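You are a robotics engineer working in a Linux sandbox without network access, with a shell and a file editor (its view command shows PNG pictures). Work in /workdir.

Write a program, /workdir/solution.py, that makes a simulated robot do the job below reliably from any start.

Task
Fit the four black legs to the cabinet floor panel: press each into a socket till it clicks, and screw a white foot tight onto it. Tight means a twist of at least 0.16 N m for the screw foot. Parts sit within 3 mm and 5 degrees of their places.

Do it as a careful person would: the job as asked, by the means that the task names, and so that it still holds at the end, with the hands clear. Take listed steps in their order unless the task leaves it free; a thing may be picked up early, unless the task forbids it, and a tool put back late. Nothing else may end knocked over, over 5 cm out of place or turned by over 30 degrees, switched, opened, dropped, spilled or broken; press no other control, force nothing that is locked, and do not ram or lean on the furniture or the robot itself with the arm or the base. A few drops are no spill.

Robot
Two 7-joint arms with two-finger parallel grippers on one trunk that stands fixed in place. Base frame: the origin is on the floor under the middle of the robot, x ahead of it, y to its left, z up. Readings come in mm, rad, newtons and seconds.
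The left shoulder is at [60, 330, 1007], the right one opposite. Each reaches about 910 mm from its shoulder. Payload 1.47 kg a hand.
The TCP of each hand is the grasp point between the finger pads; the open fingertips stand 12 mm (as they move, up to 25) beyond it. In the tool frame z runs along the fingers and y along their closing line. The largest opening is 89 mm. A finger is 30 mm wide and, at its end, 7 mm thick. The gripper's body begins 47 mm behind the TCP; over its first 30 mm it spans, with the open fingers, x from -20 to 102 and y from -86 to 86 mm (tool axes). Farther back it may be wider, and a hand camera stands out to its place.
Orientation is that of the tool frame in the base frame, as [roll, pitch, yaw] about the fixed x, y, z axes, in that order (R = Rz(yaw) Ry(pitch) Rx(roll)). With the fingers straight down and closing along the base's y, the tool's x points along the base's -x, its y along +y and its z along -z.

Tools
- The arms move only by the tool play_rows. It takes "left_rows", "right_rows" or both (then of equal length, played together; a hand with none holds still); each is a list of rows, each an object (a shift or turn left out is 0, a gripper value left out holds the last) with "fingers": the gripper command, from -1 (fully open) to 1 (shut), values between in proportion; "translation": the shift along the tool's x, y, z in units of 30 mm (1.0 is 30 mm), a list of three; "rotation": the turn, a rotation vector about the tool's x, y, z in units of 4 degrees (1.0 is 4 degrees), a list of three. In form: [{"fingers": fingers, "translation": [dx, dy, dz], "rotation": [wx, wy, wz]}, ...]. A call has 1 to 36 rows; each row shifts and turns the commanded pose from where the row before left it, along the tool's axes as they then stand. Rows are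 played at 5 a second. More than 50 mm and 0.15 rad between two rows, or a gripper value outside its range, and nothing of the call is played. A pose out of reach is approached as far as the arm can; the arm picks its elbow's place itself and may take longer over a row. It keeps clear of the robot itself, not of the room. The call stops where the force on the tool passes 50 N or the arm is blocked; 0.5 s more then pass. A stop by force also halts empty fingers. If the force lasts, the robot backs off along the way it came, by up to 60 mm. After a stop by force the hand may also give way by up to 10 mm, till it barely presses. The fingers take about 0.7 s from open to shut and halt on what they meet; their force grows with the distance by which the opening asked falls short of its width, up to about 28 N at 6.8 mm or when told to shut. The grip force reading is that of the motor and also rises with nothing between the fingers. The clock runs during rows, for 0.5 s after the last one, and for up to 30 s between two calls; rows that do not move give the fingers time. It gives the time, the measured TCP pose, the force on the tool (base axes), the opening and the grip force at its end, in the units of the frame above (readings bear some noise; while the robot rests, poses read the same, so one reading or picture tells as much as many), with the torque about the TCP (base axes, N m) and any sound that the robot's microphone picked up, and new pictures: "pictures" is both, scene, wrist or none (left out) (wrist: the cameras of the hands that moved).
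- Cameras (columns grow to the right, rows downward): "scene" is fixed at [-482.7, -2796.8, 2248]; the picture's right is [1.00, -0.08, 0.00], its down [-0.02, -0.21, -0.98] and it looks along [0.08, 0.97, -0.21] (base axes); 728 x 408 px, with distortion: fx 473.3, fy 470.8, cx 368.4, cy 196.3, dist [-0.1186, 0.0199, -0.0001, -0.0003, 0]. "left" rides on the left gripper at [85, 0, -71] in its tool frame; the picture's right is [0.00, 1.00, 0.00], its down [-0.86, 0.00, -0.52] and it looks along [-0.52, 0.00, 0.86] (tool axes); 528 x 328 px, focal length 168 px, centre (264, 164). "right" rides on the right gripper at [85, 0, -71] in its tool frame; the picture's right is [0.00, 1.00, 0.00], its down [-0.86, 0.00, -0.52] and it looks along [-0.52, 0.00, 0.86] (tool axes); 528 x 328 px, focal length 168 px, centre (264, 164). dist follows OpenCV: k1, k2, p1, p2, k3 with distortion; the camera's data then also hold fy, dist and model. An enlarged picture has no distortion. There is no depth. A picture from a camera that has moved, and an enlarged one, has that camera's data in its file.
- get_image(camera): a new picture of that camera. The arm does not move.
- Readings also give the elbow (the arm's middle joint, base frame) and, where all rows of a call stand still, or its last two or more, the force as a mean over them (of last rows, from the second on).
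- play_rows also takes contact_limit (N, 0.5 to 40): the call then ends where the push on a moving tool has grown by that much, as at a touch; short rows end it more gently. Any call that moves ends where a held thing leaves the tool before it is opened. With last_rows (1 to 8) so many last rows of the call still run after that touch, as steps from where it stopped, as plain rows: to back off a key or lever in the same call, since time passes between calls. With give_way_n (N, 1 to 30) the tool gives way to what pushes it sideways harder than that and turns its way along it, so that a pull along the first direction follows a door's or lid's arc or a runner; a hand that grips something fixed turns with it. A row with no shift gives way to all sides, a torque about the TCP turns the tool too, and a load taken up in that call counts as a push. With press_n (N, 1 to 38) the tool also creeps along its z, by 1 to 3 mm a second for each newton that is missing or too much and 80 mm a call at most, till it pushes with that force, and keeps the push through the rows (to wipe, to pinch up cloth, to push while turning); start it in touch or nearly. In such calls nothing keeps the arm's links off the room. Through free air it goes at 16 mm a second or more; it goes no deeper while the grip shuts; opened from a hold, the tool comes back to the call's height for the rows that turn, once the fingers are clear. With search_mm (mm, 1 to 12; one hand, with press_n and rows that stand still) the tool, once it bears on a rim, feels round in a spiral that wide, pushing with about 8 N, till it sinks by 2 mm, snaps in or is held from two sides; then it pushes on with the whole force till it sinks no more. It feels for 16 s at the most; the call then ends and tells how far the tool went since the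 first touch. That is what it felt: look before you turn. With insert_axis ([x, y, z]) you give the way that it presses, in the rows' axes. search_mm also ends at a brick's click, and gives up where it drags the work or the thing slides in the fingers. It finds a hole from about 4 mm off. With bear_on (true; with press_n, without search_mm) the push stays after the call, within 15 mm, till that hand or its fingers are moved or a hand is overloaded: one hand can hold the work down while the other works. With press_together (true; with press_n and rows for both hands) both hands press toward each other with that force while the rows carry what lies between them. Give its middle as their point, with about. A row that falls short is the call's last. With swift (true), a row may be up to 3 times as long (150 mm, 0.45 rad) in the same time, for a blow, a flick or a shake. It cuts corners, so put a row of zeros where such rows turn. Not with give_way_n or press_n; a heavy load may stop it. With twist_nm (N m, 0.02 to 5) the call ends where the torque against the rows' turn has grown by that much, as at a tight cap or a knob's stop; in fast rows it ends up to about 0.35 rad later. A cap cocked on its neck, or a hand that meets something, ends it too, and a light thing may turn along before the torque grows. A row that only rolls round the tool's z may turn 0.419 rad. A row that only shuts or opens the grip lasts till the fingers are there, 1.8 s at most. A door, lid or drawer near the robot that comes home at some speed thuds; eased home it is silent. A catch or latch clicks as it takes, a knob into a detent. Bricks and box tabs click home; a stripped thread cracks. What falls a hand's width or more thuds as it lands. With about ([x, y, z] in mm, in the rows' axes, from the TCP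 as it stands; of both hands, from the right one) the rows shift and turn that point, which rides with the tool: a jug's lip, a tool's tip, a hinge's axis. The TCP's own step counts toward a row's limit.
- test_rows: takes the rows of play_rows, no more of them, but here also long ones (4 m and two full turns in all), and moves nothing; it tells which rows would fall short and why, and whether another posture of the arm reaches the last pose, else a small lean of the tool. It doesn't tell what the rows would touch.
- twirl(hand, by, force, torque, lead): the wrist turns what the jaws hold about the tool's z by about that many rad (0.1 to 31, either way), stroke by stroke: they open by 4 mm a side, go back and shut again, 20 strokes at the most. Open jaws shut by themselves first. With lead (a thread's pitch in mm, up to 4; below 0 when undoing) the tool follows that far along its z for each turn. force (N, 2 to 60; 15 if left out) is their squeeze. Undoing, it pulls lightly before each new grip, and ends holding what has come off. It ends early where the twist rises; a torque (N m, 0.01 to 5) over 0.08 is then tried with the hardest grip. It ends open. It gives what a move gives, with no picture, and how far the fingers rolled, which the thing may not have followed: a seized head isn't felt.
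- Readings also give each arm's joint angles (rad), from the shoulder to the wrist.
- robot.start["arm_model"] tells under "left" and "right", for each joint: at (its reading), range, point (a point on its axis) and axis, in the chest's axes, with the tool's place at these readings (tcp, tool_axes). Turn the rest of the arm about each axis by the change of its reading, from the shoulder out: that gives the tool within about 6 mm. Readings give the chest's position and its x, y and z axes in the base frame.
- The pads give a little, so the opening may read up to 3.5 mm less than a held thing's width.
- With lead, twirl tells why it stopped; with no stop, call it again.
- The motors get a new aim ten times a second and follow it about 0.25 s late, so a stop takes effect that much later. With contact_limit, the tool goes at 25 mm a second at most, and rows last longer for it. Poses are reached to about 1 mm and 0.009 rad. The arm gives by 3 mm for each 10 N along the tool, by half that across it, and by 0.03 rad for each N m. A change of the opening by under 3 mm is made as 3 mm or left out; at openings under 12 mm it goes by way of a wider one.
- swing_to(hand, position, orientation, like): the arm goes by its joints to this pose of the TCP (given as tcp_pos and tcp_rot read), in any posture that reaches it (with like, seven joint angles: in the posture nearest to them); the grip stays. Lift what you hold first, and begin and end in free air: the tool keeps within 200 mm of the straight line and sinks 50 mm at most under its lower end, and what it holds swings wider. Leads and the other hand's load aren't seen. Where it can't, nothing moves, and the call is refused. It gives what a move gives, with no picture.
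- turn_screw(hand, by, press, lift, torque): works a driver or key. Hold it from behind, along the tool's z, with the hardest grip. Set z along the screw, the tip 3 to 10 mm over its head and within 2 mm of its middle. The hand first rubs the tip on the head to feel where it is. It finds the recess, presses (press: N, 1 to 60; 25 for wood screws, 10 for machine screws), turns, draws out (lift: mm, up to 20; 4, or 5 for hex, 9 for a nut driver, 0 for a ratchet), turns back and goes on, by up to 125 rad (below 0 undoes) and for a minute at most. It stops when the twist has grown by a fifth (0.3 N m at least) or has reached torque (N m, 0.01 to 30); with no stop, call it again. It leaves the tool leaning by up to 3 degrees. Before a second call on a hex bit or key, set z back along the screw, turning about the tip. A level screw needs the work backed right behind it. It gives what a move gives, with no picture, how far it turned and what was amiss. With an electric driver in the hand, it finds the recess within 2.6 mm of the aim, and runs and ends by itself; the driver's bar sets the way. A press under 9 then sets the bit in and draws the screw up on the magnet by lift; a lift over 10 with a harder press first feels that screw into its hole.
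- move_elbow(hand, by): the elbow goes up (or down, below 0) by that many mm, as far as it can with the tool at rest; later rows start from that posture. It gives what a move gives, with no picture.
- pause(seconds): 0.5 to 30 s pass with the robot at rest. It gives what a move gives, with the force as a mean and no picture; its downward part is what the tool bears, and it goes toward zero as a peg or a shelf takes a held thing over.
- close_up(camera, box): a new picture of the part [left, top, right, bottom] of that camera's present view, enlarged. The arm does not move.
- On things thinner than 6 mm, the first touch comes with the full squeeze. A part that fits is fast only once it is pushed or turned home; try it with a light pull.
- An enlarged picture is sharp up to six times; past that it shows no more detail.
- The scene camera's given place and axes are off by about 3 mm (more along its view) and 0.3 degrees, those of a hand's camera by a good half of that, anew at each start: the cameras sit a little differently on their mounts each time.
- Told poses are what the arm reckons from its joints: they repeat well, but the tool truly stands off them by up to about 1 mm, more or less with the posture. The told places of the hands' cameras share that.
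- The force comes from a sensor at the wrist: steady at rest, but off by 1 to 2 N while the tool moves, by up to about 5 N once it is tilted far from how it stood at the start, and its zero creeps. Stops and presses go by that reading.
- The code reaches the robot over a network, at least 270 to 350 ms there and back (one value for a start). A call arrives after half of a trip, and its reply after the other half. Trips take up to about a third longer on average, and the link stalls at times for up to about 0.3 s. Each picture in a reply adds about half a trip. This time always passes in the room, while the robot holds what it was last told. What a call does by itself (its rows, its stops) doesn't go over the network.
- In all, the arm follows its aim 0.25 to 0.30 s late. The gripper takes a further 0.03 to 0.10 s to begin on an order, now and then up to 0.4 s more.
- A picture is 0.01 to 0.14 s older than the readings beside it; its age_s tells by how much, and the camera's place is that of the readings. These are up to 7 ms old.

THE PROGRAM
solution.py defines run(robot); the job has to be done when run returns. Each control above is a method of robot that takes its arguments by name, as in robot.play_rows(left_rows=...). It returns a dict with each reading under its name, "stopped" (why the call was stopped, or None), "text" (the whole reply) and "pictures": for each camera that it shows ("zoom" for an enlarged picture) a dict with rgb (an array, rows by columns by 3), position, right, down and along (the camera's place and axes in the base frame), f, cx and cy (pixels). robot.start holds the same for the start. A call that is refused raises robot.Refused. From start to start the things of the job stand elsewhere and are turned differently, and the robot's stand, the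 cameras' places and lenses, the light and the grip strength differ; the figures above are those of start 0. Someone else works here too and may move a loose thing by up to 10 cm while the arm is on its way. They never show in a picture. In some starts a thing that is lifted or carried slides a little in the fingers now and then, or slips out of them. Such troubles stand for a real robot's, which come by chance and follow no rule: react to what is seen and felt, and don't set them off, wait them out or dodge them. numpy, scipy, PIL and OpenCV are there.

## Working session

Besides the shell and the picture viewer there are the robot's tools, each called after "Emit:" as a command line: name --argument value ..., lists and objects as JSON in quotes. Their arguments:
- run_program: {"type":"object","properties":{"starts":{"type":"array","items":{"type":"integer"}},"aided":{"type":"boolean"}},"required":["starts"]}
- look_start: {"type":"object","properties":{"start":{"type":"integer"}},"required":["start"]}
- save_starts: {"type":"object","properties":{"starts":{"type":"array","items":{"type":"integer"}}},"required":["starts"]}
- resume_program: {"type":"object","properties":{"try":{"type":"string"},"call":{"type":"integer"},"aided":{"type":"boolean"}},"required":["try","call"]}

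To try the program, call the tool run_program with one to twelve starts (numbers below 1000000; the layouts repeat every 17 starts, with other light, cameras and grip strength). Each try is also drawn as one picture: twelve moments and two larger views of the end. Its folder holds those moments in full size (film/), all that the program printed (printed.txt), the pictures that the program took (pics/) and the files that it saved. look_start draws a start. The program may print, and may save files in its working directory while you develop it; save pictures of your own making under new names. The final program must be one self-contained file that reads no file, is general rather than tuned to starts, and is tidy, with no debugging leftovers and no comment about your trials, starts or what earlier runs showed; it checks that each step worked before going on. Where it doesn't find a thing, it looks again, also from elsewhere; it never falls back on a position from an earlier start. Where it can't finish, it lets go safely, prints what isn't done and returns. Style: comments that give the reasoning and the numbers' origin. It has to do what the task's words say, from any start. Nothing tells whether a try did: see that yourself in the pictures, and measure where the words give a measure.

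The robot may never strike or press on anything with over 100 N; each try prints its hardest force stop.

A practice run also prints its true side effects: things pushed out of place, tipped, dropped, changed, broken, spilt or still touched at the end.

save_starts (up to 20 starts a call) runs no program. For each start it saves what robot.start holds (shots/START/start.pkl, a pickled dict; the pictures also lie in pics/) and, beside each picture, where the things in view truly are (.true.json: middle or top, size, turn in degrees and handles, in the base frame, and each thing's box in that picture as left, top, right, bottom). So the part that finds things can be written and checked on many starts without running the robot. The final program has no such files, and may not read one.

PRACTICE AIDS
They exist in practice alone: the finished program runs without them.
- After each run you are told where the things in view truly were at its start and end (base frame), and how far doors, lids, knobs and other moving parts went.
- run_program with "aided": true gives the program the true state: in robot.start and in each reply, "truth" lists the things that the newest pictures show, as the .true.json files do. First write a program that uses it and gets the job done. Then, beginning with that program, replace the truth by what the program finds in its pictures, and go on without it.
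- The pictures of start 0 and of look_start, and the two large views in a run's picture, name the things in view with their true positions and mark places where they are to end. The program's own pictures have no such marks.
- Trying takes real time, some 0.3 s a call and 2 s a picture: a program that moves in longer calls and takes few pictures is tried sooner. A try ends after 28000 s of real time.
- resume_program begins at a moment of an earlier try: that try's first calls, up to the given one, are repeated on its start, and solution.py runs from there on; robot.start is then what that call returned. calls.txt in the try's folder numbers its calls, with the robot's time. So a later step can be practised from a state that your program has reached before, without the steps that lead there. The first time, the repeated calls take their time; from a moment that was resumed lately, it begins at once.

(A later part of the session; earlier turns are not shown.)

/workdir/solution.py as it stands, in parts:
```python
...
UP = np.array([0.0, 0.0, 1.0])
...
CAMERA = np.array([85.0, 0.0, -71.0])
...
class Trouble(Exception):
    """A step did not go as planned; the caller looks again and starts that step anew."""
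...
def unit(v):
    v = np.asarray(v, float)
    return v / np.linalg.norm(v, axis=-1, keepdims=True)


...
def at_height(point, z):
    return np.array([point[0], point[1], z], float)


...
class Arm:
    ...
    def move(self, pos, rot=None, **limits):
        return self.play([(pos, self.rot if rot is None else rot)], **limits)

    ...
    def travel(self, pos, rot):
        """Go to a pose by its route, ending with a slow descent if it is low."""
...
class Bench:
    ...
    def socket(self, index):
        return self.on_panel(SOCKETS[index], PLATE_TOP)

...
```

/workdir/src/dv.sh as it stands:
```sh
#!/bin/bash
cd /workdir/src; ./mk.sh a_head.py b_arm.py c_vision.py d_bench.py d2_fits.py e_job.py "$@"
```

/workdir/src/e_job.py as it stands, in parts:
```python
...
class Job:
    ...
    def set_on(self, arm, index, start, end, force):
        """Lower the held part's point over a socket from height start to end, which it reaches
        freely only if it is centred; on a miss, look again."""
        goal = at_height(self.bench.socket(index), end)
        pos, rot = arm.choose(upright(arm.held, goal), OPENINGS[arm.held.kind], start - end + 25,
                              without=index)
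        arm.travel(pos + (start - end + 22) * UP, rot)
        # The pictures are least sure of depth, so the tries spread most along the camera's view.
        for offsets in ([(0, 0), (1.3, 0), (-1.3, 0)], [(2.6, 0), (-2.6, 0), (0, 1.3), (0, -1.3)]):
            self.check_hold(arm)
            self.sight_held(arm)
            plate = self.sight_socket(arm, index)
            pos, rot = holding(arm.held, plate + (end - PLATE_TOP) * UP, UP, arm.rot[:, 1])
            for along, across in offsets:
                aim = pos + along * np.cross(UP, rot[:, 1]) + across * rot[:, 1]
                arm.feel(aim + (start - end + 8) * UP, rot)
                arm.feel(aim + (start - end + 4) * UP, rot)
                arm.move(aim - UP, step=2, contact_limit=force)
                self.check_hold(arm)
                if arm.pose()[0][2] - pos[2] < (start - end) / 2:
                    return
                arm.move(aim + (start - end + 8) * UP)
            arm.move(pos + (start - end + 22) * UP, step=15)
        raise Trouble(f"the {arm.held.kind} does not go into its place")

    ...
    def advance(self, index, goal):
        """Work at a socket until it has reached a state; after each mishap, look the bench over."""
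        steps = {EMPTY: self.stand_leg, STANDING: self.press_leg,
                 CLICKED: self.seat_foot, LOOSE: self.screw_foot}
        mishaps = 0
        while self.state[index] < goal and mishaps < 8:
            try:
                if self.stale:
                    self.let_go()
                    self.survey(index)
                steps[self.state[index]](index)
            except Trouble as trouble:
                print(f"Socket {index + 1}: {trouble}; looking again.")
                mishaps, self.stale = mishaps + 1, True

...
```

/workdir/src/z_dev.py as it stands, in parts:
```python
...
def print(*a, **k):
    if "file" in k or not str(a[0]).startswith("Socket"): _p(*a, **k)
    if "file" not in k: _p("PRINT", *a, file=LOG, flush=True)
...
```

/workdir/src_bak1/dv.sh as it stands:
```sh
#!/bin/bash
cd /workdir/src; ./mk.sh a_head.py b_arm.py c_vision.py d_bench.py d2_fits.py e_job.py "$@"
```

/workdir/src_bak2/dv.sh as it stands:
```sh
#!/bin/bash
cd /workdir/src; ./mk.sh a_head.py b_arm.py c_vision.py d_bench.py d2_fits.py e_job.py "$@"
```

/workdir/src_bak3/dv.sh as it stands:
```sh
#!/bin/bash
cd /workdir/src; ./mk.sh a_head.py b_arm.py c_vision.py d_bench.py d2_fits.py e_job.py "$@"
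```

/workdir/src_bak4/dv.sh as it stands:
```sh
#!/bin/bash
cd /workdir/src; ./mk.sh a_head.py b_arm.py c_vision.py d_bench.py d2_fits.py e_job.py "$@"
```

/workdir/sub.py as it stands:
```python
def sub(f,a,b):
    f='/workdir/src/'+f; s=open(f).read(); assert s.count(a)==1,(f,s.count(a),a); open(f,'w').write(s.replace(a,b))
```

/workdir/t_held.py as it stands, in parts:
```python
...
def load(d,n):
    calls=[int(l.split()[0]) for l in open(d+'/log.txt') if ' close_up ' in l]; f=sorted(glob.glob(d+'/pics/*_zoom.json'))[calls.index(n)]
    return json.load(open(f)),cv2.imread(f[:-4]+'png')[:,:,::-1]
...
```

View /workdir/pics/m.png

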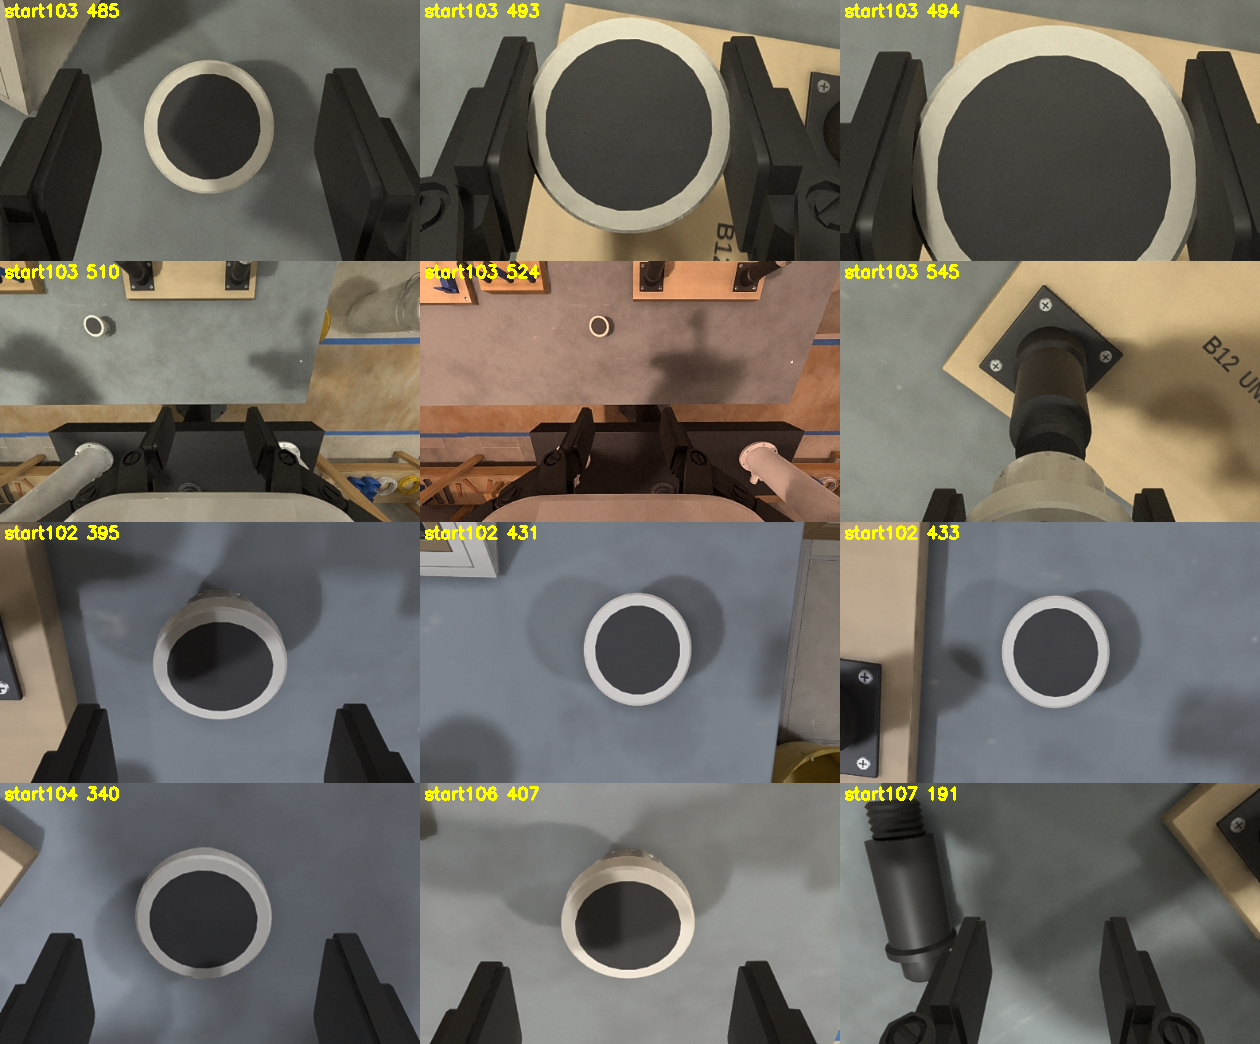

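```bash
cd /workdir; cat > footpos.py <<'EOF'
import sys,cv2,json,glob,numpy as np
for a in sys.argv[1:]:
    r,p=a.split(':'); f=glob.glob(f'/workdir/runs/{r}/pics/{p}*.png')[0]
    j=json.load(open(f[:-4]+'.json')); im=cv2.imread(f).mean(2)
    im=cv2.GaussianBlur(im.astype(np.float32),(0,0),2)
    m=(im>0.72*np.percentile(im,99)).astype(np.uint8)
    cs,h=cv2.findContours(m,cv2.RETR_CCOMP,cv2.CHAIN_APPROX_NONE)
    holes=[c for c,k in zip(cs,h[0]) if k[3]>=0 and len(c)>150]
    if not holes: print(a,'none'); continue
    c=max(holes,key=cv2.contourArea); (u,v),_,_=cv2.fitEllipse(c)
    if a==sys.argv[1]: print(list(j))
    g=lambda *k:[j[x] for x in k if x in j][0]
    o=np.array(g('position','pos')); f_=g('f','focal','focal_px'); cx,cy=(j['cx'],j['cy']) if 'cx' in j else g('centre','center')
    d=np.array(j['right'])*(u-cx)/f_+np.array(j['down'])*(v-cy)/f_+np.array(g('along','looks_along'))
    print(a,np.round(o+d*(772-o[2])/d[2]))
EOF
python footpos.py 037_start102:395 037_start102:431 037_start102:433 037_start102:437 037_start104:340 037_start104:378 037_start104:380 037_start104:382 037_start104:387 037_start106:407 037_start106:442 037_start106:444 037_start106:447; sed -n 340,365p runs/037_start102/calls.txt | tr '\n' ';'
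```

```text
037_start102:395 none
037_start102:431 [ 811. -305.  772.]
037_start102:433 [ 626. -254.  772.]
037_start102:437 none
037_start104:340 none
037_start104:378 [ 598. -253.  772.]
037_start104:380 [ 406. -196.  772.]
037_start104:382 [ 684. -258.  772.]
037_start104:387 none
037_start106:407 none
037_start106:442 [ 513. -396.  772.]
037_start106:444 [ 720. -286.  772.]
037_start106:447 [ 514. -396.  772.]
340 783.1 s close_up;341 789.2 s play_rows;342 790.3 s play_rows;343 794.8 s play_rows;344 796.9 s play_rows;345 797.3 s close_up;346 798.5 s play_rows;347 801.5 s play_rows;348 803.2 s play_rows;349 804.8 s play_rows;350 809.1 s play_rows;351 809.4 s get_image;352 813.5 s play_rows;353 813.8 s get_image;354 817.5 s play_rows;355 817.8 s get_image;356 821.1 s play_rows;357 821.5 s get_image;358 823.6 s play_rows;359 823.9 s get_image;360 827.6 s play_rows;361 827.9 s get_image;362 830.8 s play_rows;363 833.1 s play_rows;364 833.5 s get_image;365 836.7 s play_rows;
```

```bash
cd /workdir; python - <<'EOF'
from sub import sub
sub('e_job.py', '''        arm.travel(pos + (start - end + 22) * UP, rot)
        # The pictures are least sure''', '''        # With the camera less than 60 mm off its axis, the part would hide the socket. Then the hand
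        # looks from so far back that the line of sight passes the part as widely again.
        out = at_height(rot @ (CAMERA - arm.held.point), 0)
        lookout = pos + (start - end + 22) * UP - 1.4 * max(0, 60 - np.linalg.norm(out)) * unit(out)
        arm.travel(lookout, rot)
        # The pictures are least sure''')
sub('e_job.py', '''            arm.move(pos + (start - end + 22) * UP, step=15)
        raise Trouble(f"the {arm.held.kind} does not go''', '''            arm.move(lookout, step=15)
        raise Trouble(f"the {arm.held.kind} does not go''')
sub('e_job.py', '''            except Trouble as trouble:
                print(f"Socket {index + 1}''', '''            except (Trouble, ValueError, cv2.error) as trouble:     # the last two: a senseless picture
                print(f"Socket {index + 1}''')
EOF
src/dv.sh z_dev.py; python -m py_compile solution.py; cat src/z_dev.py | head -70
```

```text
# ======================= development overlay =======================
import sys, time, traceback
np.set_printoptions(precision=1, suppress=True, linewidth=200)
LOG = open("log.txt", "w"); N = [0, 0]; T0 = time.process_time()
def log(*a): print(*a, file=LOG, flush=True)
def who(d=2):
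    out = []; f = sys._getframe(d)
    while f and len(out) < 3:
        n = f.f_code.co_name
        if n not in ("play", "move", "call", "<lambda>", "<genexpr>", "w", "_call", "work", "run", "<listcomp>", "swing"): out.append(n)
        if n in ("work", "run"): break
        f = f.f_back
    return "/".join(out[::-1])
_c = Arm.call
def _call(self, control, **a):
    r = _c(self, control, **a); N[0] += 1
    rows = a.get(self.side + "_rows"); extra = {k: v for k, v in a.items() if k in ("contact_limit", "twist_nm", "press_n", "by", "torque")}
    p, R = self.pose()
    log(f"{N[0]:3d} t{r.get('t',0):.0f} {self.side[0]} {who()} {control if not rows else len(rows)} {extra or ''} p{p} lean{np.degrees(np.arccos(-R[2,2])):.0f} az{np.degrees(bearing(R[:,1])+np.pi/2):.0f} F{self.read('force')} Tz{self.read('torque')[2]:.2f} w{self.read('grip_width')} q{self.read('joint angles')[[2,4,5,6]]}",
        f"STOP[{r['stopped'][:70]}]" if r.get("stopped") else "", f"HEARD[{r['heard']}]" if r.get("heard") else "")
    if r.get("stopped") or "measured one" in r["text"]:
        t = [l for l in r["text"].split("\n") if not l.startswith(("left_", "right_", "t:", "chest", "truth"))]
        log("      text:", " | ".join(t)[:330])
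    if control in ("close_up", "get_image") and r.get("truth") and control == "close_up":
        log("      truth:", "; ".join(f"{t['name'].split()[-1]} {t['centre']} y{t['yaw']} t{t['tilt']}" for t in r["truth"] if t["name"] in ("cabinet leg", "screw foot", "cabinet floor panel")))
    return r
Arm.call = _call
_f = fit
def fit(picture, model, spreads, ranges, screens, white=False):
    change, share = _f(picture, model, spreads, ranges, screens, white); N[1] += 1
    pieces = model(change); name = who()
    log(f"      fit#{N[1]} {name} change{np.round(change,2).tolist()} share {share:.2f} mid{np.vstack(pieces).mean(0)}")
    try:
        w, n = outline(picture, pieces, picture.mask(screens), 3)
        im = (255 * (picture.rgb[:, :, ::-1] / 255) ** .6).astype("u1").copy()
        for u, v in w @ picture.project(np.vstack(pieces)):
            if 0 <= v < im.shape[0] - 1 and 0 <= u < im.shape[1] - 1: im[int(round(v)), int(round(u))] = (0, 0, 255)
        cv2.putText(im, f"{name.split('/')[-1]} {share:.2f}", (3, im.shape[0] - 6), 0, .5, (0, 255, 255), 1)
        cv2.imwrite(f"fit{N[1]:03d}.png", im)
    except Exception as e: log("draw failed", e)
    return change, share
_p = print
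def print(*a, **k):
    if "file" in k or not str(a[0]).startswith("Socket"): _p(*a, **k)
    if "file" not in k: _p("PRINT", *a, file=LOG, flush=True)
import pickle
CAL = []
_ss = Job.sight_socket
def sight_socket(self, arm, index):
    r = _ss(self, arm, index)
    CAL.append(dict(side=arm.side, index=index, state=self.state[index], plate=r, pose=arm.pose(), yaw=self.bench.yaw, opening=arm.opening, call=N[0],
                    held=arm.held.moved(*arm.pose()).__dict__ if arm.held else None, truth=arm.readings.get("truth")))
    pickle.dump(CAL, open("cal.pkl", "wb"))
    return r
Job.sight_socket = sight_socket
_cal = Job.calibrate
def calibrate(self, arm):
    _cal(self, arm); log("      CAMERA", arm.side, arm.camera_error)
Job.calibrate = calibrate
_run = run
def run(robot):
    try: _run(robot)
    except Exception: log(traceback.format_exc()); raise
    _p("calls", N[0], "cpu", round(time.process_time() - T0))
```

Emit:
run_program --starts '[103]' --aided true

```text
start 103: the program ran to its end; ended at 1265 s after 498 calls; force stops 0; side effects: none; picture: runs/038_start103/film.png
truly, at the start (base frame, mm): cabinet leg middle [776.0, 249.0, 757.0], turned -84.0 degrees; cabinet leg middle [391.0, 114.0, 757.0], turned 83.0 degrees; cabinet leg middle [609.0, 242.0, 757.0], turned 32.0 degrees; cabinet leg middle [741.0, 153.0, 757.0], turned 1.0 degrees; screw foot middle [463.0, -225.0, 756.0], turned 16.0 degrees; screw foot middle [621.0, -277.0, 756.0], turned 41.0 degrees; screw foot middle [877.0, -282.0, 756.0], turned 53.0 degrees; screw foot middle [739.0, -261.0, 756.0], turned -116.0 degrees; cabinet floor panel middle [645.0, -35.0, 759.0], turned -90.0 degrees; blue pipe stub middle [580.0, 345.0, 780.0], turned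 -90.0 degrees
truly, at the end (base frame, mm): cabinet leg middle [585.0, 72.0, 809.0], turned 92.0 degrees; cabinet leg middle [707.0, -149.0, 809.0], turned 126.0 degrees; cabinet leg middle [583.0, -148.0, 809.0], turned -127.0 degrees; screw foot middle [709.0, 71.0, 855.0], turned 30.0 degrees; screw foot middle [583.0, -148.0, 855.0], turned -28.0 degrees; screw foot middle [585.0, 72.0, 855.0], turned 63.0 degrees; screw foot middle [707.0, -149.0, 855.0], turned -161.0 degrees; blue pipe stub middle [580.0, 445.0, 780.0], turned -90.0 degrees; blue pipe stub middle [580.0, 395.0, 780.0], turned -90.0 degrees; red pipe stub middle [630.0, 445.0, 780.0], turned -90.0 degrees; blue pipe stub middle [580.0, 345.0, 780.0], turned -90.0 degrees; red pipe stub middle [630.0, 395.0, 780.0], turned -90.0 degrees; pipe block middle [605.0, 395.0, 752.0], turned -90.0 degrees; red pipe stub middle [630.0, 345.0, 780.0], turned -90.0 degrees
Done: four legs have clicked, and four feet are tight.
calls 498 cpu 24
```

```bash
cd /workdir; n=$(grep -n "seat_foot" runs/038_start103/log.txt | tail -1 | cut -d: -f1); sed -n "$((n-32)),$((n+3))p" runs/038_start103/log.txt | grep -v truth: | cut -c1-190; ls runs/038_start103/*.png | tail -6
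```

```text
421 t1052 r screw_foot/stroke/grip 1  p[ 582.4 -147.5  875. ] lean0 az42 F[ 0.6 -0.4 -0.8] Tz0.03 w61.2 q[ 0.2 -0.1  0.9 -0.3]  
422 t1055 r advance/screw_foot/go_round 7  p[ 582.7 -146.9  874.5] lean0 az89 F[ 0.9 -0.6 -0.7] Tz0.02 w61.2 q[ 0.3 -0.2  0.9 -1.1]  
423 t1056 r screw_foot/stroke/grip 1  p[ 582.8 -147.1  875. ] lean0 az89 F[ 0.  -0.7  1.8] Tz0.01 w47.6 q[ 0.3 -0.2  0.9 -1.1]  
424 t1058 r advance/screw_foot/stroke 30 {'twist_nm': 0.3} p[ 582.7 -147.1  875. ] lean0 az86 F[ 0.8 -0.3 -0.3] Tz-0.07 w47.6 q[ 0.3 -0.1  0.9 -1.1] STOP[stopped in row 3 (right hand): the t
      text: right joints allow a turn about the tool's z of: [4.363, -2.443] | stopped in row 3 (right hand): the torque grew by the amount asked; the commanded pose is now the measured one
425 t1059 r screw_foot/stroke/grip 1  p[ 582.7 -147.1  874.9] lean0 az87 F[ 0.7 -0.5 -0.9] Tz0.02 w61.2 q[ 0.3 -0.1  0.9 -1.1]  
426 t1061 r advance/screw_foot/travel 4  p[ 582.8 -146.4  925.5] lean0 az86 F[ 0.8 -0.1 -0.9] Tz0.01 w61.2 q[ 0.3 -0.1  1.1 -1.1]  
427 t0 r screw_foot/sight_seated_foot/close_up close_up  p[ 582.8 -146.4  925.5] lean0 az86 F[ 0.8 -0.1 -0.9] Tz0.01 w61.2 q[ 0.3 -0.1  1.1 -1.1]  
      fit#50 screw_foot/sight_seated_foot/fit_pad change[-1.76, -0.56, -3.25] share 1.00 mid[ 582.6 -147.8  870.7]
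428 t1064 r seat_foot/pick/grip 1  p[ 582.8 -146.5  925.2] lean0 az86 F[ 0.8 -0.2 -0.8] Tz0.01 w61.2 q[ 0.3 -0.1  1.1 -1.1]  
429 t1067 r seat_foot/pick/travel 14  p[ 872.1 -287.6  851.4] lean40 az30 F[ 0.4 -0.1  0.3] Tz0.09 w61.2 q[ 0.3  0.3  0.5 -0.8]  
430 t1069 r pick/travel/feel 5 {'contact_limit': 8} p[ 873.3 -285.3  828.6] lean40 az30 F[0.4 0.1 0.1] Tz0.07 w61.2 q[ 0.3  0.3  0.4 -0.9]  
431 t0 r pick/sight/close_up close_up  p[ 873.3 -285.3  828.6] lean40 az30 F[0.4 0.1 0.1] Tz0.07 w61.2 q[ 0.3  0.3  0.4 -0.9]  
      fit#51 pick/sight/fit_pad change[-0.27, 0.08, -1.07] share 1.00 mid[ 876.9 -283.5  770.9]
432 t1071 r advance/seat_foot/pick 1  p[ 873.2 -286.   818.5] lean40 az30 F[ 0.1  0.  -0.1] Tz0.07 w61.2 q[ 0.3  0.3  0.4 -0.9]  
433 t1074 r seat_foot/pick/feel 9 {'contact_limit': 8} p[ 872.3 -285.9  773.2] lean40 az30 F[0.3 0.1 0.2] Tz0.06 w61.2 q[ 0.3  0.3  0.4 -0.9]  
434 t1076 r seat_foot/pick/grip 1  p[ 872.  -286.4  772.8] lean40 az30 F[ 0.2 -0.2  0.4] Tz0.08 w47.6 q[ 0.3  0.3  0.4 -0.9]  
435 t1077 r advance/seat_foot/pick 1  p[ 871.6 -286.4  780.5] lean40 az30 F[ 0.3  0.  -0.5] Tz0.07 w47.6 q[ 0.3  0.3  0.4 -0.9]  
436 t1078 r advance/seat_foot/pick 2  p[ 872.3 -286.2  798.1] lean40 az30 F[ 0.1  0.1 -0.1] Tz0.06 w47.6 q[ 0.3  0.3  0.4 -0.9]  
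437 t1085 r seat_foot/set_on/travel 23  p[572.3   4.8 909.9] lean40 az80 F[-0.2  0.2  0.1] Tz0.02 w47.6 q[ 0.9  0.5  0.5 -1.4]  
438 t1086 r set_on/travel/move_elbow move_elbow {'by': 150} p[572.2   5.2 910.2] lean40 az80 F[-0.3  0.4 -0.2] Tz0.00 w47.6 q[ 0.7  0.6  0.5 -1.5]  
439 t0 r set_on/sight_held/close_up close_up  p[572.2   5.2 910.2] lean40 az80 F[-0.3  0.4 -0.2] Tz0.00 w47.6 q[ 0.7  0.6  0.5 -1.5]  
      fit#52 seat_foot/set_on/sight_held change[-0.72, 0.03, 0.31, -0.0, -0.0] share 1.00 mid[573.2  10.5 908.7]
440 t0 r sight_socket/fit_socket/close_up close_up  p[572.2   5.2 910.2] lean40 az80 F[-0.3  0.4 -0.2] Tz0.00 w47.6 q[ 0.7  0.6  0.5 -1.5]  
      fit#53 sight_socket/sight_socket/fit_socket change[-0.18, -1.85, 2.31, -0.0] share 0.98 mid[584.8  71.9 798.1]
441 t1091 r seat_foot/set_on/feel 13 {'contact_limit': 8} p[585.3  66.5 900. ] lean40 az80 F[-0.2  0.6 -0.4] Tz0.00 w47.6 q[ 0.6  0.5  0.4 -1.3]  
442 t1092 r seat_foot/set_on/feel 1 {'contact_limit': 8} p[583.2  67.2 895.8] lean40 az80 F[-0.2  0.5 -0.1] Tz0.02 w47.6 q[ 0.7  0.5  0.4 -1.3]  
443 t1094 r advance/seat_foot/set_on 6 {'contact_limit': 6} p[583.4  66.7 884. ] lean40 az80 F[-0.2  0.5  0. ] Tz0.01 w47.6 q[ 0.7  0.5  0.4 -1.4]  
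444 t1096 r seat_foot/release/grip 1  p[583.4  66.7 884.1] lean40 az80 F[-0.3  0.6  0.4] Tz0.01 w64.0 q[ 0.7  0.5  0.4 -1.4]  
445 t1101 r use/park/travel 23  p[ 377.3 -519.  1081.1] lean14 az-29 F[ 1.1 -0.5 -0.5] Tz0.02 w64.4 q[ 0.   0.   1.2 -0.1]  
446 t1102 l advance/screw_foot/grip 1  p[ 380.6  520.8 1079.7] lean14 az29 F[-0.2  0.1  0.3] Tz0.02 w60.9 q[-0.4 -0.2  1.2  0.2]  
447 t1107 l advance/screw_foot/travel 18  p[584.2  71.1 929.2] lean0 az-26 F[-0.5  0.   0.7] Tz0.03 w60.9 q[ 0.1 -0.   1.1  0. ]  
runs/038_start103/fit050.png
runs/038_start103/fit051.png
runs/038_start103/fit052.png
runs/038_start103/fit053.png
runs/038_start103/fit054.png
runs/038_start103/fit055.png
```

```bash
cd /workdir; src/dv.sh; python -m py_compile solution.py; awk 'length>108' solution.py; md5sum solution.py; tail -5 solution.py; rm -rf src_bak5; cp -r src src_bak5
```

```text
c9e33e169108d133fcd1b2796521705d  solution.py

def run(robot):
    job = Job(robot)
    job.work()
    job.finish()
```

Emit:
run_program --starts '[108,109,110,111,112,113,114,115,116,117,118]'

```text
start 108: the program ran to its end; ended at 1160 s after 484 calls; force stops 0; side effects: none; picture: runs/039_start108/film.png
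truly, at the start (base frame, mm): cabinet leg middle [731.0, 193.0, 757.0], turned 179.0 degrees; cabinet leg middle [608.0, 197.0, 757.0], turned -71.0 degrees; cabinet leg middle [444.0, 124.0, 757.0], turned -92.0 degrees; cabinet leg middle [471.0, 280.0, 757.0], turned -67.0 degrees; screw foot middle [443.0, 2.0, 756.0], turned -146.0 degrees; screw foot middle [417.0, -107.0, 756.0], turned -170.0 degrees; screw foot middle [796.0, -272.0, 756.0], turned -116.0 degrees; screw foot middle [589.0, -314.0, 756.0], turned 51.0 degrees; blue pipe stub middle [580.0, 345.0, 780.0], turned -90.0 degrees; cabinet floor panel middle [645.0, -35.0, 759.0], turned -90.0 degrees; red pipe stub middle [630.0, 345.0, 780.0], turned -90.0 degrees; blue pipe stub middle [580.0, 395.0, 780.0], turned -90.0 degrees; red pipe stub middle [630.0, 395.0, 780.0], turned -90.0 degrees; pipe block middle [605.0, 395.0, 752.0], turned -90.0 degrees; blue pipe stub middle [580.0, 445.0, 780.0], turned -90.0 degrees; pressure gauge middle [700.0, 355.0, 757.0], turned -90.0 degrees
truly, at the end (base frame, mm): cabinet leg middle [584.0, -146.0, 809.0], turned 25.0 degrees; cabinet leg middle [586.0, 74.0, 809.0], turned 1.0 degrees; cabinet leg middle [710.0, 73.0, 809.0], turned 39.0 degrees; cabinet leg middle [708.0, -147.0, 809.0], turned 73.0 degrees; screw foot middle [708.0, -147.0, 855.0], turned 126.0 degrees; screw foot middle [710.0, 73.0, 855.0], turned 161.0 degrees; screw foot middle [586.0, 74.0, 855.0], turned -167.0 degrees; screw foot middle [584.0, -146.0, 855.0], turned 11.0 degrees; blue pipe stub middle [580.0, 445.0, 780.0], turned -90.0 degrees; blue pipe stub middle [580.0, 395.0, 780.0], turned -90.0 degrees; red pipe stub middle [630.0, 445.0, 780.0], turned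 -90.0 degrees; blue pipe stub middle [580.0, 345.0, 780.0], turned -90.0 degrees; red pipe stub middle [630.0, 395.0, 780.0], turned -90.0 degrees; pipe block middle [605.0, 395.0, 752.0], turned -90.0 degrees; red pipe stub middle [630.0, 345.0, 780.0], turned -90.0 degrees
Done: four legs have clicked, and four feet are tight.

start 109: the program ran to its end; ended at 1134 s after 458 calls; force stops 0; side effects: none; picture: runs/039_start109/film.png
truly, at the start (base frame, mm): cabinet leg middle [461.0, 147.0, 757.0], turned -43.0 degrees; cabinet leg middle [554.0, 139.0, 757.0], turned -147.0 degrees; cabinet leg middle [645.0, 220.0, 757.0], turned 70.0 degrees; cabinet leg middle [674.0, 142.0, 757.0], turned -148.0 degrees; screw foot middle [792.0, -308.0, 756.0], turned -131.0 degrees; screw foot middle [473.0, -199.0, 756.0], turned 119.0 degrees; screw foot middle [600.0, -290.0, 756.0], turned -47.0 degrees; screw foot middle [504.0, -326.0, 756.0], turned -16.0 degrees; blue pipe stub middle [580.0, 295.0, 780.0], turned -90.0 degrees; red pipe stub middle [630.0, 295.0, 780.0], turned -90.0 degrees; blue pipe stub middle [580.0, 345.0, 780.0], turned -90.0 degrees; red pipe stub middle [630.0, 345.0, 780.0], turned -90.0 degrees; pipe block middle [605.0, 345.0, 752.0], turned -90.0 degrees; blue pipe stub middle [580.0, 395.0, 780.0], turned -90.0 degrees; cabinet floor panel middle [645.0, -85.0, 759.0], turned -90.0 degrees; pressure gauge middle [700.0, 305.0, 757.0], turned -90.0 degrees
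truly, at the end (base frame, mm): cabinet leg middle [710.0, -201.0, 809.0], turned 63.0 degrees; cabinet leg middle [712.0, 19.0, 809.0], turned 60.0 degrees; cabinet leg middle [588.0, 20.0, 809.0], turned 51.0 degrees; cabinet leg middle [586.0, -200.0, 809.0], turned -2.0 degrees; screw foot middle [588.0, 20.0, 855.0], turned -139.0 degrees; screw foot middle [712.0, 19.0, 855.0], turned 91.0 degrees; screw foot middle [710.0, -201.0, 855.0], turned -51.0 degrees; screw foot middle [586.0, -200.0, 855.0], turned -34.0 degrees; blue pipe stub middle [580.0, 395.0, 780.0], turned -90.0 degrees; blue pipe stub middle [580.0, 345.0, 780.0], turned -90.0 degrees; red pipe stub middle [630.0, 395.0, 780.0], turned -90.0 degrees; blue pipe stub middle [580.0, 295.0, 780.0], turned -90.0 degrees; red pipe stub middle [630.0, 345.0, 780.0], turned -90.0 degrees; pipe block middle [605.0, 345.0, 752.0], turned -90.0 degrees; red pipe stub middle [630.0, 295.0, 780.0], turned -90.0 degrees
Done: four legs have clicked, and four feet are tight.

start 110: the program ran to its end; ended at 1174 s after 479 calls; force stops 0; side effects: none; picture: runs/039_start110/film.png
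truly, at the start (base frame, mm): cabinet leg middle [388.0, 65.0, 757.0], turned -3.0 degrees; cabinet leg middle [767.0, 216.0, 757.0], turned 11.0 degrees; cabinet leg middle [684.0, 165.0, 757.0], turned 76.0 degrees; cabinet leg middle [516.0, 154.0, 757.0], turned -151.0 degrees; screw foot middle [460.0, -185.0, 756.0], turned -67.0 degrees; screw foot middle [593.0, -350.0, 756.0], turned 74.0 degrees; screw foot middle [822.0, -354.0, 756.0], turned -21.0 degrees; screw foot middle [519.0, -362.0, 756.0], turned -177.0 degrees; blue pipe stub middle [580.0, 295.0, 780.0], turned -90.0 degrees; blue pipe stub middle [580.0, 345.0, 780.0], turned -90.0 degrees; red pipe stub middle [630.0, 295.0, 780.0], turned -90.0 degrees; cabinet floor panel middle [645.0, -85.0, 759.0], turned -90.0 degrees
truly, at the end (base frame, mm): cabinet leg middle [705.0, -197.0, 809.0], turned 81.0 degrees; cabinet leg middle [581.0, -196.0, 809.0], turned 41.0 degrees; cabinet leg middle [581.0, 24.0, 809.0], turned 72.0 degrees; cabinet leg middle [705.0, 23.0, 809.0], turned 54.0 degrees; screw foot middle [705.0, 23.0, 855.0], turned -77.0 degrees; screw foot middle [705.0, -197.0, 855.0], turned 37.0 degrees; screw foot middle [581.0, 24.0, 855.0], turned -1.0 degrees; screw foot middle [581.0, -196.0, 855.0], turned 133.0 degrees; blue pipe stub middle [580.0, 395.0, 780.0], turned -90.0 degrees; blue pipe stub middle [580.0, 345.0, 780.0], turned -90.0 degrees; red pipe stub middle [630.0, 395.0, 780.0], turned -90.0 degrees; blue pipe stub middle [580.0, 295.0, 780.0], turned -90.0 degrees; red pipe stub middle [630.0, 345.0, 780.0], turned -90.0 degrees; pipe block middle [605.0, 345.0, 752.0], turned -90.0 degrees; red pipe stub middle [630.0, 295.0, 780.0], turned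 -90.0 degrees
Done: four legs have clicked, and four feet are tight.

start 111: the program ran to its end; ended at 1315 s after 546 calls; force stops 0; side effects: none; picture: runs/039_start111/film.png
truly, at the start (base frame, mm): cabinet leg middle [723.0, 267.0, 757.0], turned 31.0 degrees; cabinet leg middle [601.0, 352.0, 757.0], turned 119.0 degrees; cabinet leg middle [387.0, 183.0, 757.0], turned 20.0 degrees; cabinet leg middle [798.0, 413.0, 757.0], turned -71.0 degrees; screw foot middle [617.0, -178.0, 756.0], turned 174.0 degrees; screw foot middle [734.0, -182.0, 756.0], turned 113.0 degrees; screw foot middle [658.0, -250.0, 756.0], turned -78.0 degrees; screw foot middle [428.0, -161.0, 756.0], turned 169.0 degrees; cabinet floor panel middle [645.0, 65.0, 759.0], turned -90.0 degrees; blue pipe stub middle [580.0, 445.0, 780.0], turned -90.0 degrees; red pipe stub middle [630.0, 445.0, 780.0], turned -90.0 degrees
truly, at the end (base frame, mm): cabinet leg middle [708.0, -42.0, 809.0], turned 127.0 degrees; cabinet leg middle [584.0, -41.0, 809.0], turned 34.0 degrees; cabinet leg middle [709.0, 178.0, 809.0], turned 139.0 degrees; cabinet leg middle [585.0, 179.0, 809.0], turned 22.0 degrees; screw foot middle [585.0, 179.0, 855.0], turned 122.0 degrees; screw foot middle [708.0, -42.0, 855.0], turned 65.0 degrees; screw foot middle [584.0, -41.0, 855.0], turned -115.0 degrees; screw foot middle [709.0, 178.0, 855.0], turned 178.0 degrees; blue pipe stub middle [580.0, 545.0, 780.0], turned -90.0 degrees; blue pipe stub middle [580.0, 495.0, 780.0], turned -90.0 degrees; blue pipe stub middle [580.0, 445.0, 780.0], turned -90.0 degrees; red pipe stub middle [630.0, 545.0, 780.0], turned -90.0 degrees; red pipe stub middle [630.0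, 495.0, 780.0], turned -90.0 degrees; red pipe stub middle [630.0, 445.0, 780.0], turned -90.0 degrees; pipe block middle [605.0, 495.0, 752.0], turned -90.0 degrees
Socket 4: the foot is no longer at [ 616. -177.  756.]; looking again.
Done: four legs have clicked, and four feet are tight.

start 112: the program ran to its end; ended at 1338 s after 562 calls; force stops 0; side effects: none; picture: runs/039_start112/film.png
truly, at the start (base frame, mm): cabinet leg middle [541.0, 192.0, 757.0], turned 34.0 degrees; cabinet leg middle [780.0, 119.0, 757.0], turned 8.0 degrees; cabinet leg middle [650.0, 175.0, 757.0], turned 23.0 degrees; cabinet leg middle [815.0, 254.0, 757.0], turned 145.0 degrees; screw foot middle [404.0, -327.0, 756.0], turned 57.0 degrees; screw foot middle [601.0, -394.0, 756.0], turned 34.0 degrees; screw foot middle [581.0, -290.0, 756.0], turned 12.0 degrees; screw foot middle [496.0, -285.0, 756.0], turned -64.0 degrees; blue pipe stub middle [580.0, 295.0, 780.0], turned -90.0 degrees; red pipe stub middle [630.0, 295.0, 780.0], turned -90.0 degrees; blue pipe stub middle [580.0, 345.0, 780.0], turned -90.0 degrees; red pipe stub middle [630.0, 345.0, 780.0], turned -90.0 degrees; pipe block middle [605.0, 345.0, 752.0], turned -90.0 degrees; blue pipe stub middle [580.0, 395.0, 780.0], turned -90.0 degrees; red pipe stub middle [630.0, 395.0, 780.0], turned -90.0 degrees; cabinet floor panel middle [645.0, -85.0, 759.0], turned -90.0 degrees
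truly, at the end (base frame, mm): cabinet leg middle [579.0, 26.0, 809.0], turned 47.0 degrees; cabinet leg middle [704.0, -193.0, 809.0], turned 68.0 degrees; cabinet leg middle [580.0, -194.0, 809.0], turned -37.0 degrees; screw foot middle [703.0, 27.0, 855.0], turned 57.0 degrees; screw foot middle [704.0, -193.0, 855.0], turned 39.0 degrees; screw foot middle [580.0, -194.0, 855.0], turned -51.0 degrees; screw foot middle [579.0, 26.0, 855.0], turned -105.0 degrees
Socket 3: the left arm was stopped near [600. -67. 849.]: stopped in row 13 (left hand): the held thing left the tool; the commanded pose is now the measured one; looking again.
Done: four legs have clicked, and four feet are tight.

start 113: the program ran to its end; ended at 1475 s after 628 calls; force stops 0; side effects: none; picture: runs/039_start113/film.png
truly, at the start (base frame, mm): cabinet leg middle [444.0, 107.0, 757.0], turned -171.0 degrees; cabinet leg middle [439.0, 322.0, 757.0], turned -28.0 degrees; cabinet leg middle [624.0, 200.0, 757.0], turned 35.0 degrees; cabinet leg middle [498.0, 197.0, 757.0], turned 129.0 degrees; screw foot middle [751.0, -228.0, 756.0], turned 90.0 degrees; screw foot middle [659.0, -278.0, 756.0], turned 87.0 degrees; screw foot middle [558.0, -259.0, 756.0], turned 125.0 degrees; screw foot middle [837.0, -288.0, 756.0], turned -84.0 degrees; blue pipe stub middle [580.0, 345.0, 780.0], turned -90.0 degrees; red pipe stub middle [630.0, 345.0, 780.0], turned -90.0 degrees; blue pipe stub middle [580.0, 395.0, 780.0], turned -90.0 degrees; red pipe stub middle [630.0, 395.0, 780.0], turned -90.0 degrees; cabinet floor panel middle [645.0, -35.0, 759.0], turned -90.0 degrees; pipe block middle [605.0, 395.0, 752.0], turned -90.0 degrees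; blue pipe stub middle [580.0, 445.0, 780.0], turned -90.0 degrees
truly, at the end (base frame, mm): cabinet leg middle [707.0, -146.0, 809.0], turned -174.0 degrees; cabinet leg middle [583.0, -146.0, 809.0], turned 157.0 degrees; cabinet leg middle [708.0, 74.0, 809.0], turned 24.0 degrees; cabinet leg middle [584.0, 74.0, 809.0], turned -176.0 degrees; screw foot middle [584.0, 74.0, 855.0], turned 26.0 degrees; screw foot middle [583.0, -146.0, 855.0], turned 61.0 degrees; screw foot middle [707.0, -146.0, 855.0], turned 49.0 degrees; screw foot middle [708.0, 74.0, 855.0], turned -124.0 degrees; blue pipe stub middle [580.0, 445.0, 780.0], turned -90.0 degrees; blue pipe stub middle [580.0, 395.0, 780.0], turned -90.0 degrees; red pipe stub middle [630.0, 445.0, 780.0], turned -90.0 degrees; blue pipe stub middle [580.0, 345.0, 780.0], turned -90.0 degrees; red pipe stub middle [630.0, 395.0, 780.0], turned -90.0 degrees; pipe block middle [605.0, 395.0, 752.0], turned -90.0 degrees; red pipe stub middle [630.0, 345.0, 780.0], turned -90.0 degrees
Socket 1: the leg is no longer at [443. 106. 757.]; looking again.
Socket 4: the leg does not go into its place; looking again.
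Done: four legs have clicked, and four feet are tight.

start 114: the program ran to its end; ended at 1106 s after 455 calls; force stops 0; side effects: none; picture: runs/039_start114/film.png
truly, at the start (base frame, mm): cabinet leg middle [539.0, 258.0, 757.0], turned -59.0 degrees; cabinet leg middle [825.0, 217.0, 757.0], turned -141.0 degrees; cabinet leg middle [638.0, 222.0, 757.0], turned -121.0 degrees; cabinet leg middle [407.0, 75.0, 757.0], turned -66.0 degrees; screw foot middle [568.0, -239.0, 756.0], turned -136.0 degrees; screw foot middle [437.0, -118.0, 756.0], turned 97.0 degrees; screw foot middle [695.0, -243.0, 756.0], turned -107.0 degrees; screw foot middle [724.0, -324.0, 756.0], turned 52.0 degrees; blue pipe stub middle [580.0, 345.0, 780.0], turned -90.0 degrees; red pipe stub middle [630.0, 345.0, 780.0], turned -90.0 degrees; cabinet floor panel middle [645.0, -35.0, 759.0], turned -90.0 degrees; blue pipe stub middle [580.0, 395.0, 780.0], turned -90.0 degrees; red pipe stub middle [630.0, 395.0, 780.0], turned -90.0 degrees; pipe block middle [605.0, 395.0, 752.0], turned -90.0 degrees; blue pipe stub middle [580.0, 445.0, 780.0], turned -90.0 degrees; pressure gauge middle [700.0, 355.0, 757.0], turned -90.0 degrees
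truly, at the end (base frame, mm): cabinet leg middle [586.0, 72.0, 809.0], turned 24.0 degrees; cabinet leg middle [710.0, -148.0, 809.0], turned 31.0 degrees; cabinet leg middle [710.0, 72.0, 809.0], turned 34.0 degrees; cabinet leg middle [586.0, -148.0, 809.0], turned 54.0 degrees; screw foot middle [586.0, -148.0, 855.0], turned 170.0 degrees; screw foot middle [710.0, 72.0, 855.0], turned -3.0 degrees; screw foot middle [586.0, 72.0, 855.0], turned -172.0 degrees; screw foot middle [710.0, -148.0, 855.0], turned -4.0 degrees; blue pipe stub middle [580.0, 445.0, 780.0], turned -90.0 degrees; blue pipe stub middle [580.0, 395.0, 780.0], turned -90.0 degrees; red pipe stub middle [630.0, 445.0, 780.0], turned -90.0 degrees; blue pipe stub middle [580.0, 345.0, 780.0], turned -90.0 degrees; red pipe stub middle [630.0, 395.0, 780.0], turned -90.0 degrees; pipe block middle [605.0, 395.0, 752.0], turned -90.0 degrees; red pipe stub middle [630.0, 345.0, 780.0], turned -90.0 degrees
Done: four legs have clicked, and four feet are tight.

start 115: the program ran to its end; ended at 1196 s after 489 calls; force stops 0; side effects: none; picture: runs/039_start115/film.png
truly, at the start (base frame, mm): cabinet leg middle [561.0, 289.0, 757.0], turned -91.0 degrees; cabinet leg middle [774.0, 331.0, 757.0], turned 128.0 degrees; cabinet leg middle [492.0, 150.0, 757.0], turned 86.0 degrees; cabinet leg middle [661.0, 316.0, 757.0], turned 72.0 degrees; screw foot middle [735.0, -128.0, 756.0], turned 178.0 degrees; screw foot middle [395.0, -79.0, 756.0], turned 119.0 degrees; screw foot middle [600.0, -198.0, 756.0], turned 13.0 degrees; screw foot middle [488.0, -179.0, 756.0], turned -163.0 degrees; blue pipe stub middle [580.0, 445.0, 780.0], turned -90.0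 degrees; red pipe stub middle [630.0, 445.0, 780.0], turned -90.0 degrees; cabinet floor panel middle [645.0, 65.0, 759.0], turned -90.0 degrees; blue pipe stub middle [580.0, 495.0, 780.0], turned -90.0 degrees; red pipe stub middle [630.0, 495.0, 780.0], turned -90.0 degrees; pipe block middle [605.0, 495.0, 752.0], turned -90.0 degrees; blue pipe stub middle [580.0, 545.0, 780.0], turned -90.0 degrees; pressure gauge middle [700.0, 455.0, 757.0], turned -90.0 degrees
truly, at the end (base frame, mm): cabinet leg middle [711.0, 170.0, 809.0], turned 130.0 degrees; cabinet leg middle [586.0, -49.0, 809.0], turned 55.0 degrees; cabinet leg middle [710.0, -50.0, 809.0], turned 130.0 degrees; cabinet leg middle [587.0, 171.0, 809.0], turned 66.0 degrees; screw foot middle [587.0, 171.0, 855.0], turned 140.0 degrees; screw foot middle [586.0, -49.0, 855.0], turned 82.0 degrees; screw foot middle [710.0, -50.0, 855.0], turned -56.0 degrees; screw foot middle [711.0, 170.0, 855.0], turned -127.0 degrees; blue pipe stub middle [580.0, 545.0, 780.0], turned -90.0 degrees; blue pipe stub middle [580.0, 495.0, 780.0], turned -90.0 degrees; blue pipe stub middle [580.0, 445.0, 780.0], turned -90.0 degrees; red pipe stub middle [630.0, 545.0, 780.0], turned -90.0 degrees; red pipe stub middle [630.0, 495.0, 780.0], turned -90.0 degrees; red pipe stub middle [630.0, 445.0, 780.0], turned -90.0 degrees; pipe block middle [605.0, 495.0, 752.0], turned -90.0 degrees
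Done: four legs have clicked, and four feet are tight.

start 116: the program ran to its end; ended at 1392 s after 584 calls; force stops 0; side effects: none; picture: runs/039_start116/film.png
truly, at the start (base frame, mm): cabinet leg middle [777.0, 201.0, 757.0], turned 51.0 degrees; cabinet leg middle [656.0, 122.0, 757.0], turned 137.0 degrees; cabinet leg middle [737.0, 99.0, 757.0], turned -15.0 degrees; cabinet leg middle [486.0, 118.0, 757.0], turned -98.0 degrees; screw foot middle [476.0, -215.0, 756.0], turned 20.0 degrees; screw foot middle [625.0, -322.0, 756.0], turned -111.0 degrees; screw foot middle [709.0, -359.0, 756.0], turned 64.0 degrees; screw foot middle [502.0, -378.0, 756.0], turned -60.0 degrees; cabinet floor panel middle [645.0, -85.0, 759.0], turned -90.0 degrees; blue pipe stub middle [580.0, 295.0, 780.0], turned -90.0 degrees; blue pipe stub middle [580.0, 345.0, 780.0], turned -90.0 degrees; red pipe stub middle [630.0, 295.0, 780.0], turned -90.0 degrees; red pipe stub middle [630.0, 345.0, 780.0], turned -90.0 degrees; blue pipe stub middle [580.0, 395.0, 780.0], turned -90.0 degrees; pipe block middle [605.0, 345.0, 752.0], turned -90.0 degrees; red pipe stub middle [630.0, 395.0, 780.0], turned -90.0 degrees
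truly, at the end (base frame, mm): cabinet leg middle [580.0, -195.0, 809.0], turned 38.0 degrees; cabinet leg middle [704.0, 25.0, 809.0], turned 7.0 degrees; cabinet leg middle [580.0, 25.0, 809.0], turned 69.0 degrees; cabinet leg middle [704.0, -195.0, 809.0], turned 69.0 degrees; screw foot middle [704.0, 25.0, 855.0], turned 10.0 degrees; screw foot middle [704.0, -195.0, 855.0], turned -118.0 degrees; screw foot middle [580.0, -195.0, 855.0], turned 75.0 degrees; screw foot middle [580.0, 25.0, 855.0], turned -76.0 degrees; blue pipe stub middle [580.0, 395.0, 780.0], turned -90.0 degrees; blue pipe stub middle [580.0, 345.0, 780.0], turned -90.0 degrees; red pipe stub middle [630.0, 395.0, 780.0], turned -90.0 degrees; blue pipe stub middle [580.0, 295.0, 780.0], turned -90.0 degrees; red pipe stub middle [630.0, 345.0, 780.0], turned -90.0 degrees; pipe block middle [605.0, 345.0, 752.0], turned -90.0 degrees
Socket 2: the left arm was stopped near [624. 138. 814.]: stopped in row 7 (left hand): the held thing left the tool; the commanded pose is now the measured one; looking again.
Socket 4: the left arm was stopped near [739. 113. 804.]: stopped in row 1 (left hand): the held thing left the tool; the commanded pose is now the measured one; looking again.
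Done: four legs have clicked, and four feet are tight.

start 117: the program ran to its end; ended at 1165 s after 482 calls; force stops 0; side effects: none; picture: runs/039_start117/film.png
truly, at the start (base frame, mm): cabinet leg middle [371.0, 92.0, 757.0], turned -132.0 degrees; cabinet leg middle [840.0, 244.0, 757.0], turned 158.0 degrees; cabinet leg middle [547.0, 247.0, 757.0], turned -1.0 degrees; cabinet leg middle [662.0, 200.0, 757.0], turned 77.0 degrees; screw foot middle [605.0, -232.0, 756.0], turned 101.0 degrees; screw foot middle [494.0, -243.0, 756.0], turned -47.0 degrees; screw foot middle [694.0, -253.0, 756.0], turned 101.0 degrees; screw foot middle [772.0, -321.0, 756.0], turned -26.0 degrees; cabinet floor panel middle [645.0, -35.0, 759.0], turned -90.0 degrees; blue pipe stub middle [580.0, 345.0, 780.0], turned -90.0 degrees
truly, at the end (base frame, mm): cabinet leg middle [703.0, -145.0, 809.0], turned 59.0 degrees; cabinet leg middle [579.0, -145.0, 809.0], turned 44.0 degrees; cabinet leg middle [579.0, 75.0, 809.0], turned 17.0 degrees; cabinet leg middle [703.0, 75.0, 809.0], turned 58.0 degrees; screw foot middle [579.0, -145.0, 855.0], turned 75.0 degrees; screw foot middle [703.0, 75.0, 855.0], turned -47.0 degrees; screw foot middle [703.0, -145.0, 855.0], turned 31.0 degrees; screw foot middle [579.0, 75.0, 855.0], turned -38.0 degrees; blue pipe stub middle [580.0, 445.0, 780.0], turned -90.0 degrees; blue pipe stub middle [580.0, 395.0, 780.0], turned -90.0 degrees; red pipe stub middle [630.0, 445.0, 780.0], turned -90.0 degrees; blue pipe stub middle [580.0, 345.0, 780.0], turned -90.0 degrees; red pipe stub middle [630.0, 395.0, 780.0], turned -90.0 degrees; pipe block middle [605.0, 395.0, 752.0], turned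 -90.0 degrees; red pipe stub middle [630.0, 345.0, 780.0], turned -90.0 degrees
Done: four legs have clicked, and four feet are tight.

start 118: the program ran to its end; ended at 1358 s after 559 calls; force stops 0; side effects: none; picture: runs/039_start118/film.png
truly, at the start (base frame, mm): cabinet leg middle [512.0, 189.0, 757.0], turned -169.0 degrees; cabinet leg middle [655.0, 232.0, 757.0], turned -71.0 degrees; cabinet leg middle [518.0, 327.0, 757.0], turned -112.0 degrees; cabinet leg middle [818.0, 273.0, 757.0], turned -128.0 degrees; screw foot middle [600.0, -197.0, 756.0], turned 3.0 degrees; screw foot middle [683.0, -233.0, 756.0], turned -5.0 degrees; screw foot middle [778.0, -222.0, 756.0], turned -69.0 degrees; screw foot middle [519.0, -275.0, 756.0], turned -148.0 degrees
truly, at the end (base frame, mm): cabinet leg middle [760.0, 127.0, 809.0], turned -157.0 degrees; cabinet leg middle [636.0, 128.0, 809.0], turned 74.0 degrees; cabinet leg middle [633.0, -92.0, 809.0], turned -102.0 degrees; cabinet leg middle [757.0, -93.0, 809.0], turned 78.0 degrees; screw foot middle [636.0, 128.0, 855.0], turned 39.0 degrees; screw foot middle [633.0, -92.0, 855.0], turned -35.0 degrees; screw foot middle [757.0, -93.0, 855.0], turned -92.0 degrees; screw foot middle [760.0, 127.0, 855.0], turned -140.0 degrees; pipe block middle [655.0, 445.0, 752.0], turned -90.0 degrees
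Socket 3: the left arm was stopped near [542. 142. 819.]: stopped in row 10 (left hand): the held thing left the tool; the commanded pose is now the measured one; looking again.
Socket 3: the foot is no longer at [ 682. -232.  756.]; looking again.
Done: four legs have clicked, and four feet are tight.
```

```bash
cd /workdir; md5sum solution.py runs/039_start113/solution.py; ls runs/039_start113/pics | grep png | tr '\n' ' ' | sed 's/.png//g' | cut -c1-1400; echo; grep -n "open(\|pickle\|truth" solution.py
```

```text
c9e33e169108d133fcd1b2796521705d  solution.py
c9e33e169108d133fcd1b2796521705d  runs/039_start113/solution.py
000_left 000_right 000_scene 005_right 007_right 010_right 012_right 017_left 020_left 022_left 025_left 029_zoom 032_zoom 037_zoom 040_zoom 042_zoom 045_zoom 047_zoom 050_zoom 054_zoom 056_zoom 059_zoom 061_zoom 065_zoom 068_right 070_right 073_right 075_right 077_right 080_right 085_left 087_left 090_left 092_left 094_left 097_left 102_zoom 103_zoom 107_zoom 109_zoom 111_zoom 113_zoom 117_zoom 120_zoom 122_zoom 124_zoom 128_zoom 137_zoom 138_zoom 147_zoom 168_zoom 184_zoom 193_zoom 194_zoom 207_zoom 223_zoom 237_zoom 245_zoom 246_zoom 260_zoom 276_zoom 284_zoom 285_zoom 300_zoom 301_zoom 329_right 331_right 333_right 336_right 338_right 340_right 343_left 345_left 347_left 349_left 351_left 354_left 356_zoom 357_zoom 359_zoom 362_zoom 364_zoom 366_zoom 368_zoom 373_zoom 381_zoom 382_zoom 391_zoom 409_zoom 416_zoom 417_zoom 424_zoom 475_zoom 480_zoom 487_zoom 488_zoom 496_zoom 547_zoom 551_zoom 558_zoom 559_zoom 567_zoom 616_zoom 620_zoom 627_zoom 628_zoom 637_zoom 688_zoom 
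```

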